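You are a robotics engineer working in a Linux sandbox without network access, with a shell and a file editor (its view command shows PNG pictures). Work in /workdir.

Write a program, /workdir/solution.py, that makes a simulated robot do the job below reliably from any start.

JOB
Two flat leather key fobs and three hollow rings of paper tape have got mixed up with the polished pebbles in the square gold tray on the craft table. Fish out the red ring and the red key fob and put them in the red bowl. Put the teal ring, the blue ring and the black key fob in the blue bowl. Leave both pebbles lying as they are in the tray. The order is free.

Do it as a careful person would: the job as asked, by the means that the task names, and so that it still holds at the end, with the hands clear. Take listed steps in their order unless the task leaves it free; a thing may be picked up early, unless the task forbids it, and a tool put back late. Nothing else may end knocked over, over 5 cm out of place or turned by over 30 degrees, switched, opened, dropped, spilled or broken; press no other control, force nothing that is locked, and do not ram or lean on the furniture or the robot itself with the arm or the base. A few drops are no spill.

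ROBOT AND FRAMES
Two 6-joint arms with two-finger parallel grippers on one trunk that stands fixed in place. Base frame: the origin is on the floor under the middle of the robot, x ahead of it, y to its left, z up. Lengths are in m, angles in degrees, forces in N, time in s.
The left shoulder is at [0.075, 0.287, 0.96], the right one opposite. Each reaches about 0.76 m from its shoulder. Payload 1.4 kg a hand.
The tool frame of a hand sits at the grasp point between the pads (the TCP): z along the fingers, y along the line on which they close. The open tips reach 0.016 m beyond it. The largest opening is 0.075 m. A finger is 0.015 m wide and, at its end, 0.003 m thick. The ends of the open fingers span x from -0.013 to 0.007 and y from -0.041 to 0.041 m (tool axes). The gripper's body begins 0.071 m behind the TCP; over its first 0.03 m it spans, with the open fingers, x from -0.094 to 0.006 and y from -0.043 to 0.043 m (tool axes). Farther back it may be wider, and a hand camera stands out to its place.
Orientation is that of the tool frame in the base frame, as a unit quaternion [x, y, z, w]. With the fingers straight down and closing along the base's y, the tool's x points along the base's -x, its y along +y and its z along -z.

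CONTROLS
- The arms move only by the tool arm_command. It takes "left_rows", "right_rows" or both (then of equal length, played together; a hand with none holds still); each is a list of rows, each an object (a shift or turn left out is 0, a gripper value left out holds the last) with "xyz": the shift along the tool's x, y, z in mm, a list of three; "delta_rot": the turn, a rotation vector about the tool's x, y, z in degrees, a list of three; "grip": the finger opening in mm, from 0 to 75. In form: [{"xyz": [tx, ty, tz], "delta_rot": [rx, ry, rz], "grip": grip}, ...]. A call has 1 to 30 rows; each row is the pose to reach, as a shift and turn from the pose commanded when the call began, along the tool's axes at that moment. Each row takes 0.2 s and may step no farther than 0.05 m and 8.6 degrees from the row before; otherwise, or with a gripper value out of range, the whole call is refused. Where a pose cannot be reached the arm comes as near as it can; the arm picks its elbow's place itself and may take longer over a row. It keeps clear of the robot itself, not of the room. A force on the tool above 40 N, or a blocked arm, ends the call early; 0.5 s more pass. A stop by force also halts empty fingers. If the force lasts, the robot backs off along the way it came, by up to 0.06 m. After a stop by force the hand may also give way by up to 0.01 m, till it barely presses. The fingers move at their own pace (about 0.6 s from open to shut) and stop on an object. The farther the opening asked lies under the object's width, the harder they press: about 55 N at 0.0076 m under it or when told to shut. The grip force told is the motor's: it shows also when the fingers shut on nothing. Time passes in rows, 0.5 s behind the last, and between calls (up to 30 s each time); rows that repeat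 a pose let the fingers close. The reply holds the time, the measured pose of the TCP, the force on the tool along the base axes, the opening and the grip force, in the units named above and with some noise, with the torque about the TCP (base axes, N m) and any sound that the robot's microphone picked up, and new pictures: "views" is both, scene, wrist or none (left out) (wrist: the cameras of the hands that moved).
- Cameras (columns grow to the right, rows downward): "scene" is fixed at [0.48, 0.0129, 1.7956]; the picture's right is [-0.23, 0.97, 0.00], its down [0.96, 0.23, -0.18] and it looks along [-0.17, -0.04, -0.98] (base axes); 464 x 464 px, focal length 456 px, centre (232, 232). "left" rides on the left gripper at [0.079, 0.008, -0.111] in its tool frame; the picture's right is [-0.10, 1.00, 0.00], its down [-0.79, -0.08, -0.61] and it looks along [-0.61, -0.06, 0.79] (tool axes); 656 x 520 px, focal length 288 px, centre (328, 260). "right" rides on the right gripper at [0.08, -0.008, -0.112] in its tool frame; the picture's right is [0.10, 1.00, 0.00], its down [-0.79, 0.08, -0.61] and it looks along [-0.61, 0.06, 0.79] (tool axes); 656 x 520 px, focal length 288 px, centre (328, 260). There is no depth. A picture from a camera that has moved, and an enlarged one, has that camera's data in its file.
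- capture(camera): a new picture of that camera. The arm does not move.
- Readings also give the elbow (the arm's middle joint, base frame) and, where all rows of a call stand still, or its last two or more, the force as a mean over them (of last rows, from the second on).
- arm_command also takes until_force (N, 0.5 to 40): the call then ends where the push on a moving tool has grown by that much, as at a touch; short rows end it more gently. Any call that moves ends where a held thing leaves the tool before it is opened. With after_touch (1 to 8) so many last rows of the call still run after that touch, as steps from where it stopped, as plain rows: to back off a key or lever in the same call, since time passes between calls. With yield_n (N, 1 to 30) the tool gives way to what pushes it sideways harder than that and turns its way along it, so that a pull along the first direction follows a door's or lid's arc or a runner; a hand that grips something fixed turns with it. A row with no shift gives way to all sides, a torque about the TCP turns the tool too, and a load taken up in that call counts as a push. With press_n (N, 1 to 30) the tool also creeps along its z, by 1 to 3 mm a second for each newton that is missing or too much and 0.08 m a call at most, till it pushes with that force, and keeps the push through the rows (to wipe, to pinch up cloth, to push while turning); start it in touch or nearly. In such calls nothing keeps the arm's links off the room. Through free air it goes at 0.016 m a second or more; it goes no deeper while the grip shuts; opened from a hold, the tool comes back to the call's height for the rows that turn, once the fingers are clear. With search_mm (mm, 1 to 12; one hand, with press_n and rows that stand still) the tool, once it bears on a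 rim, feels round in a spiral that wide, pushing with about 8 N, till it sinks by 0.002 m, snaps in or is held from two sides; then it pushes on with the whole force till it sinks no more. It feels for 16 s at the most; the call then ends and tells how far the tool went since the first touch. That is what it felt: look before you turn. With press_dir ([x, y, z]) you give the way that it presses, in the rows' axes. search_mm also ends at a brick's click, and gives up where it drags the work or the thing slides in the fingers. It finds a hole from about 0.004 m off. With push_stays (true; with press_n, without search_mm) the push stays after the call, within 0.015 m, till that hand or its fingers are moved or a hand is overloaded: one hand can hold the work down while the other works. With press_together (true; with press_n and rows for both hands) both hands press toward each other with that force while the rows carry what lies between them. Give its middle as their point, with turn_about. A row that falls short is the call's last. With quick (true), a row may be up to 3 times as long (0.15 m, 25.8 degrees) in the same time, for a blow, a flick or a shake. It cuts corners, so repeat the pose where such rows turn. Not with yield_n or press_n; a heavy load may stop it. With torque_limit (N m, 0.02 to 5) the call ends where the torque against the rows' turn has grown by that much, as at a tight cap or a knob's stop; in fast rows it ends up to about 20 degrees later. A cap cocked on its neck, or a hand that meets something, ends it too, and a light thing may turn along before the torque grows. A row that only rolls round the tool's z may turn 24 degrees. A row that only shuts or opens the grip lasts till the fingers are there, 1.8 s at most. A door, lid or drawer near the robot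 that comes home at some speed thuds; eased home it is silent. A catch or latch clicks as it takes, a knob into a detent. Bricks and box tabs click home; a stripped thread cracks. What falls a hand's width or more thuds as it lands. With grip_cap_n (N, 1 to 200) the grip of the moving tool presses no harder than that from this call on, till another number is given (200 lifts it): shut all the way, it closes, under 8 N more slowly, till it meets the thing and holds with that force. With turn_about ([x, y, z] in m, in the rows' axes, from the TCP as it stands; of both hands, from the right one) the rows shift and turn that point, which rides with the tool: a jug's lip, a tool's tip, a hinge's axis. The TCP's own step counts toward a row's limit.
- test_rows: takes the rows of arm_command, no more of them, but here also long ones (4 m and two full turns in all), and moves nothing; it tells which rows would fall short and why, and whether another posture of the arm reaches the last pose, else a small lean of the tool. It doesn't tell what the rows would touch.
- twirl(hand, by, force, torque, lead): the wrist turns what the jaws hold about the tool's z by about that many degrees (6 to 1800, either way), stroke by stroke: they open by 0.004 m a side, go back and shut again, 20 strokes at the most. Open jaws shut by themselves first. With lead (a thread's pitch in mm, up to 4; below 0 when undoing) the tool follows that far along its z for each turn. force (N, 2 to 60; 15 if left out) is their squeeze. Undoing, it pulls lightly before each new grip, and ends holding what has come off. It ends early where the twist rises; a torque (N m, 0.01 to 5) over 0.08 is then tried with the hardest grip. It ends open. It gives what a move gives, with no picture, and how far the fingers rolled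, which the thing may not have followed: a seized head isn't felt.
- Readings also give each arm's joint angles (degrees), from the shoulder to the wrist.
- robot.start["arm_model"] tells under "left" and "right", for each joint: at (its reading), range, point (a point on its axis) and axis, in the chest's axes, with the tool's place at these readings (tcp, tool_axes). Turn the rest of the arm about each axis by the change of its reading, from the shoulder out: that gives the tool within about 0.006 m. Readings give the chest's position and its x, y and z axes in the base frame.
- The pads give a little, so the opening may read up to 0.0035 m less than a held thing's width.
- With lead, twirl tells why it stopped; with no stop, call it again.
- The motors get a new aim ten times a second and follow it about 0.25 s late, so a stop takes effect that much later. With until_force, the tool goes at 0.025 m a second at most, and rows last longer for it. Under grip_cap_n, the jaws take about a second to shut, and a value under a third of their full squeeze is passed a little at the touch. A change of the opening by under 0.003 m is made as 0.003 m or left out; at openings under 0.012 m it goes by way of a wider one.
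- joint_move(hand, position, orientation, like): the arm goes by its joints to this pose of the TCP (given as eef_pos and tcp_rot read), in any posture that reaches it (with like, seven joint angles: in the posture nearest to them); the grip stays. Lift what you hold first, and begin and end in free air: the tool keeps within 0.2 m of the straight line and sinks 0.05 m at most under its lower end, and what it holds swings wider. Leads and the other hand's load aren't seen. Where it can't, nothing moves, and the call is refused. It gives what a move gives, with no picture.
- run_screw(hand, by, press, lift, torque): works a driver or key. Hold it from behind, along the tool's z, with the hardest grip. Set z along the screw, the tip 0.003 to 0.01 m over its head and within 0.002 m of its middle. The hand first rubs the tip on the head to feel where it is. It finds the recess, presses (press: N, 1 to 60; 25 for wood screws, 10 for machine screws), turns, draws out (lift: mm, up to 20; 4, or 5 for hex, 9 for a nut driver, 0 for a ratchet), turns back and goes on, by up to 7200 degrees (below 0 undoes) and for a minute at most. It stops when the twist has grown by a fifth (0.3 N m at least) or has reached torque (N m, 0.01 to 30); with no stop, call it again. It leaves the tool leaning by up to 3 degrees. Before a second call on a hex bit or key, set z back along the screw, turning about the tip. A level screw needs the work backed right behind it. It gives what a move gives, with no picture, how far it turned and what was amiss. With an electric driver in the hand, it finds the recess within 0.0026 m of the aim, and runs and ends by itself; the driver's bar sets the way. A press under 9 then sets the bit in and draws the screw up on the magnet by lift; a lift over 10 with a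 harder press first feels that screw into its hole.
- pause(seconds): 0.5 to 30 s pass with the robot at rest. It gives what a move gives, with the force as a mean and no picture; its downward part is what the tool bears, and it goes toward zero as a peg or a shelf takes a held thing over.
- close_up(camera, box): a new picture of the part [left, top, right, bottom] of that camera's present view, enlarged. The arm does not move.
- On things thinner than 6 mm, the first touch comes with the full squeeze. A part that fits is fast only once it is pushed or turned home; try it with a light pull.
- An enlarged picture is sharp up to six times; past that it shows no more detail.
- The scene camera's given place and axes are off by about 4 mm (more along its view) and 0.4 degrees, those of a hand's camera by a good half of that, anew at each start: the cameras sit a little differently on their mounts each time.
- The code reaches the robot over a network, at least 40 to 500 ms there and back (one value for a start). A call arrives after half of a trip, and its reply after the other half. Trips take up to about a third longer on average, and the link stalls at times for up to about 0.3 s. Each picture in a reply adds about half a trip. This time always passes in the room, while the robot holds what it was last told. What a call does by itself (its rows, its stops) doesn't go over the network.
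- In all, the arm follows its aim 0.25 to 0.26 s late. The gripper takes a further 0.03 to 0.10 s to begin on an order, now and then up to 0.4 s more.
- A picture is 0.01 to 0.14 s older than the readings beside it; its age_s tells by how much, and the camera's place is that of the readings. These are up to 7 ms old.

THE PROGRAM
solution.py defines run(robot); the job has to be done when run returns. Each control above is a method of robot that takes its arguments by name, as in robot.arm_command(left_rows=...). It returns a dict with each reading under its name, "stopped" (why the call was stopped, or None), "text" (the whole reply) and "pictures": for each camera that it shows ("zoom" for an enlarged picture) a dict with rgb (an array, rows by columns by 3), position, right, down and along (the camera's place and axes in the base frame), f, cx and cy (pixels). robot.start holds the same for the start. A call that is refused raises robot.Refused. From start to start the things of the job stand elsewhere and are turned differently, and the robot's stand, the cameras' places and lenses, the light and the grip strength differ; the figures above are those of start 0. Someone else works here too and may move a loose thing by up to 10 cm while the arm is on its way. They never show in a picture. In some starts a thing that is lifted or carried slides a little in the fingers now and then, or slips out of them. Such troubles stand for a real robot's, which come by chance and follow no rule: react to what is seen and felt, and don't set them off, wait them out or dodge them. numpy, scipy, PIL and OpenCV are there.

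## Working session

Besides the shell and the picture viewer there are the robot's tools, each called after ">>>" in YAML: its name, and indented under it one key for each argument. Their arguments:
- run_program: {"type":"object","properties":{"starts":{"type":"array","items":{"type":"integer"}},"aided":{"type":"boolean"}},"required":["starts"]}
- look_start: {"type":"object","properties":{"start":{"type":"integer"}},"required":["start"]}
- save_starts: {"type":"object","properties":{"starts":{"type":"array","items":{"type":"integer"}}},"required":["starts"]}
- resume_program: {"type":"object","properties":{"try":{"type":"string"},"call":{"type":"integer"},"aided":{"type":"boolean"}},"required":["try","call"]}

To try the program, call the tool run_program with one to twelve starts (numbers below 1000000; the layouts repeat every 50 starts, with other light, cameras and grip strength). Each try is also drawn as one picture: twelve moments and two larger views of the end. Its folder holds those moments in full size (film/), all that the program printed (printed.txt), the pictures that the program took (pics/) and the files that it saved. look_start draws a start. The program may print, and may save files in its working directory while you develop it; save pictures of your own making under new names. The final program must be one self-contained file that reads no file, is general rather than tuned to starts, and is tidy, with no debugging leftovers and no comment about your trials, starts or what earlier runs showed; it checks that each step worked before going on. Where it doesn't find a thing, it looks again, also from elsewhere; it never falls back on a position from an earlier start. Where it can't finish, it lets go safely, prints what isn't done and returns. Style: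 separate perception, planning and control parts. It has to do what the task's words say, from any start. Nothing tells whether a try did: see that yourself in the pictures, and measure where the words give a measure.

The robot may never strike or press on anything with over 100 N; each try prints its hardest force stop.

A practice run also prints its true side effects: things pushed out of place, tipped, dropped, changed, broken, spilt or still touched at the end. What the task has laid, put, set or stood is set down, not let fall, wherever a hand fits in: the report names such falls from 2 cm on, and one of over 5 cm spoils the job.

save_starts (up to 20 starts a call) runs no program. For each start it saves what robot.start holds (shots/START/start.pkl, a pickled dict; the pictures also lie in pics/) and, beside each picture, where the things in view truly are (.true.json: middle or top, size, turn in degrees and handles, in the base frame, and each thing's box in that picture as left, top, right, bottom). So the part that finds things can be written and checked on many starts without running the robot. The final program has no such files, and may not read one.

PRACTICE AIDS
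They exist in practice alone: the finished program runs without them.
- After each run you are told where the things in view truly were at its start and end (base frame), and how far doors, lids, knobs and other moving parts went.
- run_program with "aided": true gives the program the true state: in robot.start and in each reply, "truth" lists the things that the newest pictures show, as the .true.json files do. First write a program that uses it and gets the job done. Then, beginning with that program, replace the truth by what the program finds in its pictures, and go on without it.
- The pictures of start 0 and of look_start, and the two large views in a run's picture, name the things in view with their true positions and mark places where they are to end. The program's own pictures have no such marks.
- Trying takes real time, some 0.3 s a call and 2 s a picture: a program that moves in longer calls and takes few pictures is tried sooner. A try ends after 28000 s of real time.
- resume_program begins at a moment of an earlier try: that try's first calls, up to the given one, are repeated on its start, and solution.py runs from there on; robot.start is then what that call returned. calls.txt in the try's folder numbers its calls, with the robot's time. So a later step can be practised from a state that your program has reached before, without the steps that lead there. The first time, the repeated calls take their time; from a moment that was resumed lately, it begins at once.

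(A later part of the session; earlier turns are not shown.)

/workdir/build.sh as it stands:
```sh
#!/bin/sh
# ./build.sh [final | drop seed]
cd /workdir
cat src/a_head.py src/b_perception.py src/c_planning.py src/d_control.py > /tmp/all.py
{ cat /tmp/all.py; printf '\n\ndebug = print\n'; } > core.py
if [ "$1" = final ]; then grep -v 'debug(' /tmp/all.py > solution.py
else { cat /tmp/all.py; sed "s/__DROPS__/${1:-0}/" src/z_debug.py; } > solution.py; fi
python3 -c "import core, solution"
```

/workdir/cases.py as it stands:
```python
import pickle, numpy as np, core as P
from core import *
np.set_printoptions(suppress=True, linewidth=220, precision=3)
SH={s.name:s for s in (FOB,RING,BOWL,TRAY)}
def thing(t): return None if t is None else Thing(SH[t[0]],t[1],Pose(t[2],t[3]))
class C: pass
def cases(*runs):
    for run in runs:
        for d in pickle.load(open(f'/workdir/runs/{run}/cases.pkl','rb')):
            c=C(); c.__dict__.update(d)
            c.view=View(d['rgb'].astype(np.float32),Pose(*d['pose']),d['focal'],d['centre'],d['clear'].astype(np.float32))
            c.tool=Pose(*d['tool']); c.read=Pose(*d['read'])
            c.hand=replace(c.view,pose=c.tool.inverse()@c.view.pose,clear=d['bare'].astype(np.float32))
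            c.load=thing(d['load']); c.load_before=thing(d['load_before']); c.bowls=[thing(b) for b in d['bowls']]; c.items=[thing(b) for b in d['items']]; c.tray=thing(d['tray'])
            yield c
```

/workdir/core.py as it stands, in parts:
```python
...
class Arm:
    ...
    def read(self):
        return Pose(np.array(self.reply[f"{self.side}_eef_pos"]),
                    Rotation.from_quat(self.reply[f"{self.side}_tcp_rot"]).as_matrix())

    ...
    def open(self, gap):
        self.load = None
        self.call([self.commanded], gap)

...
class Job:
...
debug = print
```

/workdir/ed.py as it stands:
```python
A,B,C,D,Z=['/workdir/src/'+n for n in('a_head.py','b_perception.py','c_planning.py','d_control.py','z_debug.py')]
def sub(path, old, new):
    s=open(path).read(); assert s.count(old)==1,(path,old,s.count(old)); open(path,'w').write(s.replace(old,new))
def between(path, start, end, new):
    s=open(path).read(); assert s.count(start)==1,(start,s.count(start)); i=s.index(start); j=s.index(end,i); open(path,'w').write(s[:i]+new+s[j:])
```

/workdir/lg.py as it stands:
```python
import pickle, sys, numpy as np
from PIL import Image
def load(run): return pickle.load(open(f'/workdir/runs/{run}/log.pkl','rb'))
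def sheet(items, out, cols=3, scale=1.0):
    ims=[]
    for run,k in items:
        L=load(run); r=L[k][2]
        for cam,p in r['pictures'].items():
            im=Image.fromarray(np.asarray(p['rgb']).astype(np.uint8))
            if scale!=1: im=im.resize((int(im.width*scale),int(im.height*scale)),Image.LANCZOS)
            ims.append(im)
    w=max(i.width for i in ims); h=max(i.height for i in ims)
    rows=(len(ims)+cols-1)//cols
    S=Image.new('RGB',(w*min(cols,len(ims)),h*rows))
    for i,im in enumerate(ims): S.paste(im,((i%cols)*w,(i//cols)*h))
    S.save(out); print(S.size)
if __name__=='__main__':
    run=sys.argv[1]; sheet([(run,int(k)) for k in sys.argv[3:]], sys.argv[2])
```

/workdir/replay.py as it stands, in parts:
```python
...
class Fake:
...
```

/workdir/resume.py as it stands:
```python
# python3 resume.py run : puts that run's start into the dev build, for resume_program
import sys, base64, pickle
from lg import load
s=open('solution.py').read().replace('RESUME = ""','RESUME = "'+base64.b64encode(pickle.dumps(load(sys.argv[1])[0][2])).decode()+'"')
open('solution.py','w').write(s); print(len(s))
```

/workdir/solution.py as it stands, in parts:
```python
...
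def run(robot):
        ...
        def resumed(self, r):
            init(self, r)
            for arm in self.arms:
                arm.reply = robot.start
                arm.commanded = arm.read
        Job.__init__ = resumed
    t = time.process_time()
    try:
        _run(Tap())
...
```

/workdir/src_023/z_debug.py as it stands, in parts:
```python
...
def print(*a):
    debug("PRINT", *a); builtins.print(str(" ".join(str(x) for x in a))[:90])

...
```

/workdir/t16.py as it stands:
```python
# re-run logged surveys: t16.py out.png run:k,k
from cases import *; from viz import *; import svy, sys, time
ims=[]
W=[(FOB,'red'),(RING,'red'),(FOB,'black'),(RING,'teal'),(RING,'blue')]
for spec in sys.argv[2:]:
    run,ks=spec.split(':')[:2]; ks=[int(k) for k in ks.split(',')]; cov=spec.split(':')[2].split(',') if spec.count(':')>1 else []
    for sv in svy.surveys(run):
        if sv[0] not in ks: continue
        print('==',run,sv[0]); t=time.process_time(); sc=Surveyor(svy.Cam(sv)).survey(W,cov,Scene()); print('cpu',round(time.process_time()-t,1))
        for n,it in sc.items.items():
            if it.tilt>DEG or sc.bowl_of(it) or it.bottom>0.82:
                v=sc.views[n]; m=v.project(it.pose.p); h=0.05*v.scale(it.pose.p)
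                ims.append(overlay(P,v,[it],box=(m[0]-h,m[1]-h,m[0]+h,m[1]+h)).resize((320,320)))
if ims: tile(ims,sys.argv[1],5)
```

```bash
cd /workdir && cat > t39.py <<'EOF'
# open-loop replay of logged runs with the present code: qualities, till the calls differ
import sys, re, numpy as np, core as P
from lg import load
from replay import Fake, Done
np.set_printoptions(suppress=True,linewidth=200)
for run in sys.argv[1:]:
    lines=[]; P.debug=lambda *a:lines.append(' '.join(map(str,a)))
    F=Fake(load(run))
    try: P.Job(F).run()
    except (Done,KeyError): pass
    old=open(f'/workdir/runs/{run}/debug.txt').read().splitlines()
    pick=lambda L:[l for l in L if re.match(r'    seen |  \w+ ring |    release cost',l)]
    a,b=pick(old),pick(lines); print(run,'calls',F.k,'of',len(F.L),'lines',len(b),'of',len(a))
    for x,y in zip(a,b):
        if x!=y: print('   ',x.strip()[:75].ljust(75),'->',y.strip()[:75])
EOF
(timeout 500 python3 t39.py 022_start20 022_start21 022_start22 > /tmp/a.log 2>&1 &); timeout 500 python3 t39.py 022_start23 022_start24 022_start25 > /tmp/b.log 2>&1; sleep 15; cat /tmp/a.log /tmp/b.log | cut -c1-170
```

```text
022_start23 calls 164 of 186 lines 28 of 33
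    seen 0.99 [2.3 1.8 2.1] tilt 1                                              -> seen 1.00 [2.3 1.8 2.1] tilt 1
    seen 0.99 [ 1.   1.6 -1.4] tilt 0                                           -> seen 1.00 [ 1.   1.6 -1.4] tilt 0
    seen 0.99 [-0.   2.6 -0.1] tilt 0                                           -> seen 0.95 [-0.   2.6 -0.1] tilt 0
022_start24 calls 172 of 194 lines 28 of 33
    seen 0.99 [2.4 4.4 0.9] tilt 1                                              -> seen 0.98 [2.4 4.4 0.9] tilt 1
    seen 0.99 [0.5 3.5 2.3] tilt 1                                              -> seen 0.98 [0.5 3.5 2.3] tilt 1
    seen 0.98 [-0.2 -0.8  0.2] tilt 1                                           -> seen 0.99 [-0.2 -0.8  0.2] tilt 1
    seen 0.99 [-1.9  0.8  1.5] tilt 1                                           -> seen 0.96 [-1.9  0.8  1.5] tilt 1
Done: all five things were set down and seen in their bowls.
022_start25 calls 184 of 185 lines 34 of 34
    seen 0.99 [-0.7  0.7  0. ] tilt 1                                           -> seen 1.00 [-0.7  0.7  0. ] tilt 1
    seen 0.99 [-0.5  5.8  0.1] tilt 1                                           -> seen 1.00 [-0.5  5.8  0.1] tilt 1
    seen 0.99 [-0.   0.   0.6] tilt 1                                           -> seen 1.02 [-0.   0.   0.6] tilt 1
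    seen 0.99 [-0.5  2.4 -0.2] tilt 1                                           -> seen 0.97 [-0.5  2.4 -0.2] tilt 1
    seen 0.99 [1.5 1.2 0.1] tilt 1                                              -> seen 0.97 [1.5 1.2 0.1] tilt 1
    release cost 3.6 lean 11 closing [-0.17  0.98] seat [-24.4  -2.4 -32. ]     -> release cost 3.8 lean 11 closing [-0.17  0.98] seat [-24.4  -2.1 -32. ]
```

```bash
cd /workdir && sleep 10; cat /tmp/a.log | cut -c1-170; python3 t16.py view/a.png "023_start74:86,202,237,259,295,469:red key fob,black key fob,teal ring,red ring" 2>&1 | grep -v "tray\|bowl\|pebb"
```

```text
Done: all five things were set down and seen in their bowls.
022_start20 calls 192 of 193 lines 33 of 33
    seen 0.99 [4.3 3.2 0.4] tilt 1                                              -> seen 0.98 [4.3 3.2 0.4] tilt 1
    seen 0.98 [ 0.6  1.4 -0.2] tilt 0                                           -> seen 0.99 [ 0.6  1.4 -0.2] tilt 0
    seen 1.00 [-1.8  1.6  1.5] tilt 0                                           -> seen 0.97 [-1.8  1.6  1.5] tilt 0
    seen 0.99 [-0.6 -0.8 -0. ] tilt 0                                           -> seen 0.93 [-0.6 -0.8 -0. ] tilt 0
    release cost 2.6 lean 9 closing [0. 1.] seat [-24.5   1.5 -32. ]            -> release cost 2.9 lean 9 closing [0. 1.] seat [-24.5   0.  -32. ]
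022_start21 calls 158 of 181 lines 28 of 33
    seen 0.99 [ 3.1 -1.   2.7] tilt 1                                           -> seen 0.98 [ 3.1 -1.   2.7] tilt 1
    seen 0.99 [3.7 2.7 8.4] tilt 1                                              -> seen 1.00 [3.7 2.7 8.4] tilt 1
    seen 0.98 [0.2 0.8 0. ] tilt 0                                              -> seen 0.99 [0.2 0.8 0. ] tilt 0
    teal ring 0.92 [0.4238 0.3869 0.813 ] tilt 0                                -> teal ring 0.91 [0.4238 0.3869 0.813 ] tilt 0
    seen 0.99 [-1.6 -1.2  4.1] tilt 1                                           -> seen 0.96 [-1.6 -1.2  4.1] tilt 1
022_start22 calls 159 of 182 lines 28 of 33
    seen 0.98 [ 0.3 -1.9 -0.1] tilt 1                                           -> seen 1.00 [ 0.3 -1.9 -0.1] tilt 1
    seen 0.99 [-0.9 -0.2  0. ] tilt 1                                           -> seen 1.00 [-0.9 -0.2  0.1] tilt 1
    seen 0.99 [ 0.4  0.5 -0.7] tilt 0                                           -> seen 0.98 [ 0.4  0.5 -0.7] tilt 0
== 023_start74 86
  red ring 0.90 [ 0.545 -0.266  0.828] tilt 74
  teal ring 1.00 [0.521 0.049 0.812] tilt 0
  blue ring 0.94 [ 0.407 -0.006  0.812] tilt 0
  red key fob 1.00 [ 0.573 -0.27   0.807] tilt 0
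  black key fob 1.00 [0.451 0.059 0.806] tilt 0
cpu 5.0
== 023_start74 202
  red ring 0.91 [ 0.545 -0.266  0.828] tilt 74
  teal ring 0.94 [0.534 0.187 0.827] tilt 90
  blue ring 0.92 [ 0.406 -0.006  0.812] tilt 0
  red key fob 0.98 [ 0.573 -0.27   0.807] tilt 0
  black key fob 0.91 [0.538 0.219 0.807] tilt 0
cpu 9.8
== 023_start74 237
  red ring 0.88 [ 0.545 -0.266  0.828] tilt 74
  teal ring 0.96 [0.57  0.213 0.827] tilt 89
  blue ring 0.92 [ 0.406 -0.006  0.812] tilt 0
  red key fob 0.98 [ 0.573 -0.27   0.807] tilt 0
  black key fob 0.88 [0.538 0.219 0.807] tilt 0
cpu 9.6
== 023_start74 259
  red ring 0.91 [ 0.545 -0.266  0.828] tilt 74
  teal ring 0.98 [0.57  0.213 0.827] tilt 90
  blue ring 1.00 [0.447 0.046 0.812] tilt 0
  red key fob 1.00 [ 0.573 -0.27   0.807] tilt 0
  black key fob 0.88 [0.538 0.219 0.807] tilt 0
cpu 9.9
== 023_start74 295
  red ring 0.90 [ 0.545 -0.266  0.828] tilt 74
  teal ring 0.58 [0.565 0.213 0.827] tilt 89
  blue ring 0.65 [0.577 0.212 0.849] tilt 13
  red key fob 0.98 [ 0.573 -0.27   0.807] tilt 0
  black key fob 0.94 [0.525 0.22  0.807] tilt 0
cpu 14.2
== 023_start74 469
  red ring 0.64 [ 0.55  -0.275  0.827] tilt 88
  teal ring 0.53 [0.565 0.213 0.827] tilt 87
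  blue ring 0.79 [0.573 0.217 0.816] tilt 8
  red key fob 0.98 [ 0.576 -0.272  0.807] tilt 0
  black key fob 0.84 [0.525 0.219 0.807] tilt 0
cpu 16.1
```

```bash
cd /workdir && python3 - <<'EOF'
from ed import *
sub(Z,'''RESUME = ""
''','''RESUME = ""
FINISHED = []
''')
sub(Z,'''                arm.commanded = arm.read
''','''                arm.commanded = arm.read
            for task in self.tasks:
                task.set_down = task.in_bowl = task.name in FINISHED
''')
s=open('resume.py').read().replace("open('solution.py','w')","s=s.replace('FINISHED = []','FINISHED = '+repr(sys.argv[2:]))\nopen('solution.py','w')")
open('resume.py','w').write(s)
EOF
./build.sh 0 && python3 resume.py 023_start74 "red key fob" "black key fob" && grep -n "^FINISHED" solution.py; sed -n 200,202p runs/023_start74/calls.txt
```

```text
3682290
1691:FINISHED = ['red key fob', 'black key fob']
200 356.6 s arm_command
201 360.1 s arm_command
202 360.2 s capture
```

>>> resume_program:
  try: "023_start74"
  call: 201

```text
start 74: the program ran to its end; ended at 578 s after 121 calls; force stops 0; side effects: none; picture: runs/024_start74/film.png
truly, at the start (base frame, m): paper tape roll middle [0.525, -0.05, 0.812], turned 90.0 degrees; cat bowl middle [0.528, -0.223, 0.82], turned -94.0 degrees; paper tape roll middle [0.525, 0.055, 0.812], turned 90.0 degrees; cat bowl middle [0.546, 0.223, 0.82], turned -166.0 degrees; paper tape roll middle [0.41, 0.0, 0.812], turned 90.0 degrees; leather key fob middle [0.455, 0.065, 0.806], turned -180.0 degrees; leather key fob middle [0.455, -0.065, 0.806], turned -180.0 degrees; leather key fob middle [0.68, -0.28, 0.802], turned 90.0 degrees; felt flower middle [0.66, -0.19, 0.804], turned 90.0 degrees; gold tray middle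 [0.475, 0.0, 0.822], turned 90.0 degrees; polished pebble middle [0.49, 0.002, 0.813], turned 180.0 degrees; leftover yarn ball middle [0.66, -0.53, 0.825], turned 90.0 degrees; polished pebble middle [0.565, 0.003, 0.813], turned 90.0 degrees; wooden star plaque middle [0.686, -0.11, 0.804], turned 90.0 degrees; resin pendant mould middle [0.67, -0.01, 0.808], turned 90.0 degrees; settled paint bottle middle [0.78, -0.49, 0.847], turned 90.0 degrees
truly, at the end (base frame, m): paper tape roll middle [0.575, -0.264, 0.829], turned -174.0 degrees; cat bowl middle [0.577, -0.262, 0.82], turned -94.0 degrees; paper tape roll middle [0.567, 0.224, 0.829], turned -10.0 degrees; cat bowl middle [0.548, 0.221, 0.82], turned -164.0 degrees; paper tape roll middle [0.546, 0.195, 0.815], turned 21.0 degrees; leather key fob middle [0.545, 0.227, 0.807], turned -101.0 degrees; leather key fob middle [0.581, -0.268, 0.807], turned -163.0 degrees
truly, parts that move: glue gun dock power switch turns from 0 (shut) to 24 (open) degrees: -0 at the start, -0 to -0 on the way, -0 at the end; eyelet press ram slides from 0 (shut) to 40 (open) mm: -0 at the start, -0 to -0 on the way, -0 at the end
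Setback: stopped in row 4 (left hand): the held thing left the tool; the commanded pose is
Done: all five things were set down and seen in their bowls.
```

```bash
cd /workdir && grep -v "miss \|rise \|tray\|\[log\|pebbles\|error\|support" runs/024_start74/debug.txt | cut -c1-140 | awk '/down/{d=$0; n++; next} {if(n){print d " (" n ")"; n=0} print}' | head -120; python3 - <<'EOF'
from lg import *
L=load('024_start74'); ks=[k for k,(n,kw,r) in enumerate(L) if n=='capture']
sheet([('024_start74',k+3) for k in ks]+[('024_start74',ks[-1]+2)],'view/a.png',3,0.7)
EOF
```

```text
  red bowl 1.00 [ 0.5743 -0.268   0.8405] first 1.00
  blue bowl 1.00 [0.5411 0.2163 0.8405] first 1.00
  red ring 0.89 [ 0.5456 -0.2657  0.8281] tilt 74
  teal ring 0.97 [0.5343 0.187  0.8269] tilt 89
  blue ring 0.94 [ 0.4065 -0.0062  0.812 ] tilt 0
  red key fob 1.00 [ 0.5728 -0.2701  0.8068] tilt 0
  black key fob 0.91 [0.5382 0.2187 0.8068] tilt 0
TASK red ring 0
    plan right direct True lean 15 closing [0.05 1.  ] width 0.027 gap 0.045 cost 6.1 of 16.2
    seen 1.02 [5.5 9.3 0.7] tilt 71
    plan right direct True lean 15 closing [0.19 0.98] width 0.027 gap 0.045 cost 6.6 of 16.7
    seen 0.99 [ 3.2 -1.1 -2.6] tilt 74
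      down [0.9 0.1 0.9] [ 0.2 -0.1  0.3] lag -8.5 of 14.7 F [-0.1, 0.4, 0.9] (5)
    gap 0.0158 force 10.4 at [ 1.7 -0.4  5.3]
    release cost 10.1 lean 20 closing [0. 1.] seat [  0.   0. -32.]
    in hand 0.28 or 0.60 [0. 0. 0. 0. 0. 0.]
    bowl 0.95 [-0.5  2.7 -0.2] tilt 1
    in hand 0.38 or 0.60 [0. 0. 0. 0. 0. 0.]
    bowl 0.96 [-0.4 -0.1  0.4] tilt 0
      down [-1.2  0.8 -0. ] [0.  0.6 0.1] lag -13.3 of 15.4 F [4.9, 0.9, 5.1] (10)
    released at [ 0.5756 -0.2685  0.8317] bottom 0.8086 gap 0.0158
  red bowl 1.00 [ 0.5742 -0.2679  0.8405] first 1.00
  blue bowl 1.00 [0.5411 0.2163 0.8405] first 1.00
  red ring 0.94 [ 0.572  -0.2701  0.8269] tilt 90
  teal ring 0.95 [0.5344 0.187  0.8269] tilt 89
  blue ring 0.91 [ 0.4065 -0.0062  0.812 ] tilt 0
  red key fob 1.00 [ 0.5783 -0.274   0.8068] tilt 0
  black key fob 0.89 [0.5382 0.2187 0.8068] tilt 0
TASK teal ring 0
    plan left direct True lean 15 closing [-0.29  0.96] width 0.017 gap 0.027 cost 6.2 of 17.0
    seen 1.05 [12.1  3.3 -4.8] tilt 88
    plan left direct True lean 15 closing [-0.19  0.98] width 0.017 gap 0.027 cost 6.8 of 17.6
    seen 1.03 [-4.2  0.7  5.9] tilt 89
      down [ 0.8 -0.2  0.1] [ 0.2 -0.4  0.3] lag 3.3 of 14.8 F [5.5, -2.2, -0.1] (4)
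    gap 0.0158 force 6.1 at [ 0.3 -0.3  1.3]
    release cost 10.8 lean 40 closing [0.17 0.98] seat [ 24.1  -4.2 -32. ]
    in hand 0.97 [-0.6  0.4  1.4 -0.9 -1.8  1.1]
    bowl 1.00 [0.4 3.3 4.3] tilt 1
    in hand 0.94 [ 0.  -0.   0.2 -0.4 -0.1  0.3]
    bowl 1.00 [-0.8 -1.2 -0.8] tilt 0
      down [-0.5 -0.5  0.1] [ 0.1  0.  -0. ] lag -7.9 of 15.2 F [-0.7, -0.3, 1.7] (6)
    released at [0.5657 0.2126 0.8302] bottom 0.8084 gap 0.0158
  red bowl 1.00 [ 0.5742 -0.2679  0.8405] first 1.00
  blue bowl 1.00 [0.5411 0.2163 0.8405] first 1.00
  red ring 0.94 [ 0.572  -0.2701  0.8269] tilt 89
  teal ring 0.92 [0.5575 0.2154 0.8271] tilt 88
  blue ring 0.92 [ 0.4065 -0.0062  0.812 ] tilt 0
  red key fob 1.00 [ 0.5783 -0.274   0.8068] tilt 0
  black key fob 0.91 [0.5381 0.2187 0.8068] tilt 0
TASK blue ring 1
    plan left direct True lean 12 closing [0.64 0.77] width 0.044 gap 0.062 cost 0.3 of 0.9
    seen 0.96 [-5.3 -5.   1.5] tilt 0
    plan left direct True lean 12 closing [0.64 0.77] width 0.044 gap 0.062 cost 0.3 of 0.9
    seen 0.96 [ 0.  -0.8 -0.1] tilt 0
      down [ 1.2 -1.   0.8] [-0.2 -0.1 -0.3] lag -5.7 of 14.7 F [3.5, -3.4, 2.7] (4)
    gap 0.0432 force 7.3 at [ 1.9 -0.6  1.1]
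    release cost 1.6 lean 12 closing [0.17 0.98] seat [-24.1   4.3 -32. ]
    in hand 0.96 [ 0.3  0.1 -0.2 -0.  -0.  -0.1]
    bowl 1.00 [ 0.2 -1.8 -3.8] tilt 2
    in hand 0.94 [ 0.3 -0.   0.3 -0.1 -5.7 -0. ]
    bowl 0.98 [-0.2  0.  -1. ] tilt 0
      down [ -2.2   0.4 -26.6] [0.  0.3 0.2] lag -8.6 of 14.0 F [-0.4, -0.1, 0.8] (1)
    short: stopped in row 4 (left hand): the held thing left the tool; the commanded pose is now the measured one
PRINT Setback: stopped in row 4 (left hand): the held thing left the tool; the commanded pose is now the measured one
  red bowl 1.00 [ 0.5742 -0.2679  0.8405] first 1.00
  blue bowl 1.00 [0.5411 0.2163 0.8405] first 1.00
  red ring 0.92 [ 0.572  -0.2701  0.8269] tilt 89
  teal ring 1.02 [0.5598 0.2187 0.8268] tilt 90
  blue ring 0.90 [0.5181 0.2226 0.813 ] tilt 0
  red key fob 1.00 [ 0.5783 -0.274   0.8068] tilt 0
  black key fob 0.42 [ 0.3175 -0.0496  0.8468] tilt 0
TASK blue ring 1
    plan left direct True lean 6 closing [0.34 0.94] width 0.044 gap 0.053 cost 6.5 of 11.6
    seen 0.96 [ 0.9 -2.2  2.4] tilt 2
    plan left direct True lean 6 closing [0.34 0.94] width 0.044 gap 0.053 cost 5.0 of 10.2
    seen 0.96 [-0.7 -0.9  0.4] tilt 2
      down [ 2.9 -0.8  0. ] [-0.  -0.7 -0.1] lag 0.5 of 14.2 F [-0.9, 1.2, 0.8] (3)
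    gap 0.0421 force 9.5 at [ 2.  -0.3 -0.9]
    release cost 5.7 lean 12 closing [ 0.98 -0.17] seat [ -4.3 -24.1 -32. ]
    in hand 0.92 [ 0.4  0.   0.1 -0.5 -0.8  0.1]
    bowl 1.00 [ 1.5 -6.2 -1.2] tilt 1
    in hand 0.92 [-0.2 -0.   0.2 -0.1 -0.3  0.2]
    bowl 1.00 [ 0.5 -0.2  0.8] tilt 0
      down [-3.2  0.7  0.4] [0.2 0.6 0.2] lag -7.9 of 14.9 F [1.5, 0.0, 3.5] (8)
    released at [0.5402 0.1915 0.8187] bottom 0.8081 gap 0.0421
  red bowl 1.00 [ 0.5742 -0.2679  0.8405] first 1.00
  blue bowl 1.00 [0.5429 0.214  0.8405] first 1.00
  red ring 0.91 [ 0.5719 -0.2701  0.8268] tilt 90
  teal ring 0.94 [0.5617 0.218  0.8268] tilt 90
  blue ring 0.88 [0.5413 0.1885 0.813 ] tilt 0
  red key fob 1.00 [ 0.5783 -0.274   0.8068] tilt 0
  black key fob 0.74 [0.5405 0.2207 0.8068] tilt 0
PRINT Done: all five things were set down and seen in their bowls. (1)
cpu 72.138665351
(972, 648)
```

View /workdir/view/a.png

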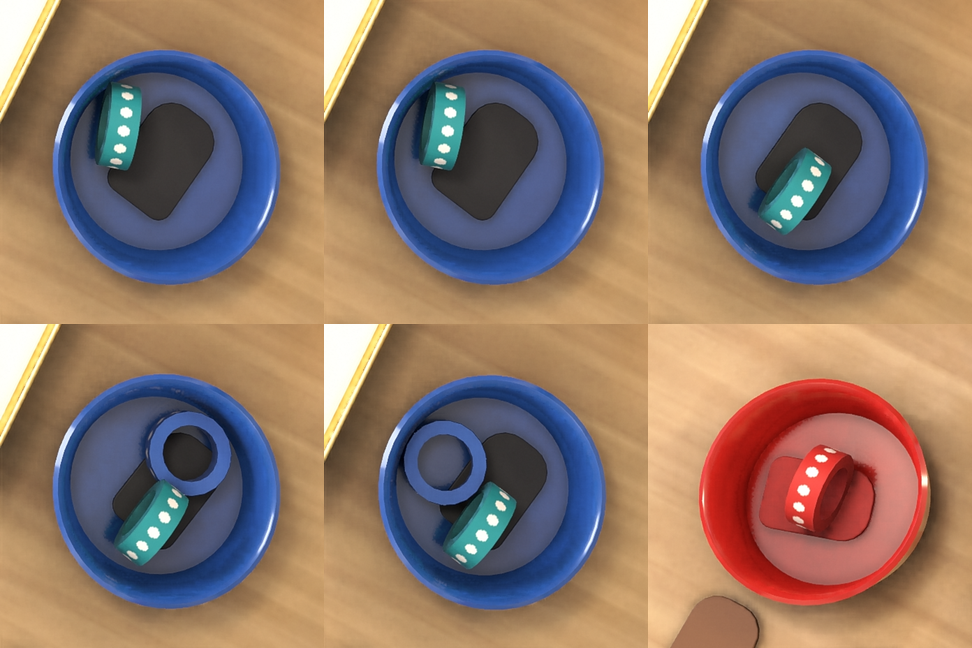

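```bash
cd /workdir && cat build.sh && ./build.sh final && wc solution.py && awk 'length>120{print FILENAME": "FNR": "length}' solution.py
```

```text
#!/bin/sh
# ./build.sh [final | drop seed]
cd /workdir
cat src/a_head.py src/b_perception.py src/c_planning.py src/d_control.py > /tmp/all.py
{ cat /tmp/all.py; printf '\n\ndebug = print\n'; } > core.py
if [ "$1" = final ]; then grep -v 'debug(' /tmp/all.py > solution.py
else { cat /tmp/all.py; sed "s/__DROPS__/${1:-0}/" src/z_debug.py; } > solution.py; fi
python3 -c "import core, solution"
 1660  9676 81136 solution.py
solution.py: 430: 122
```

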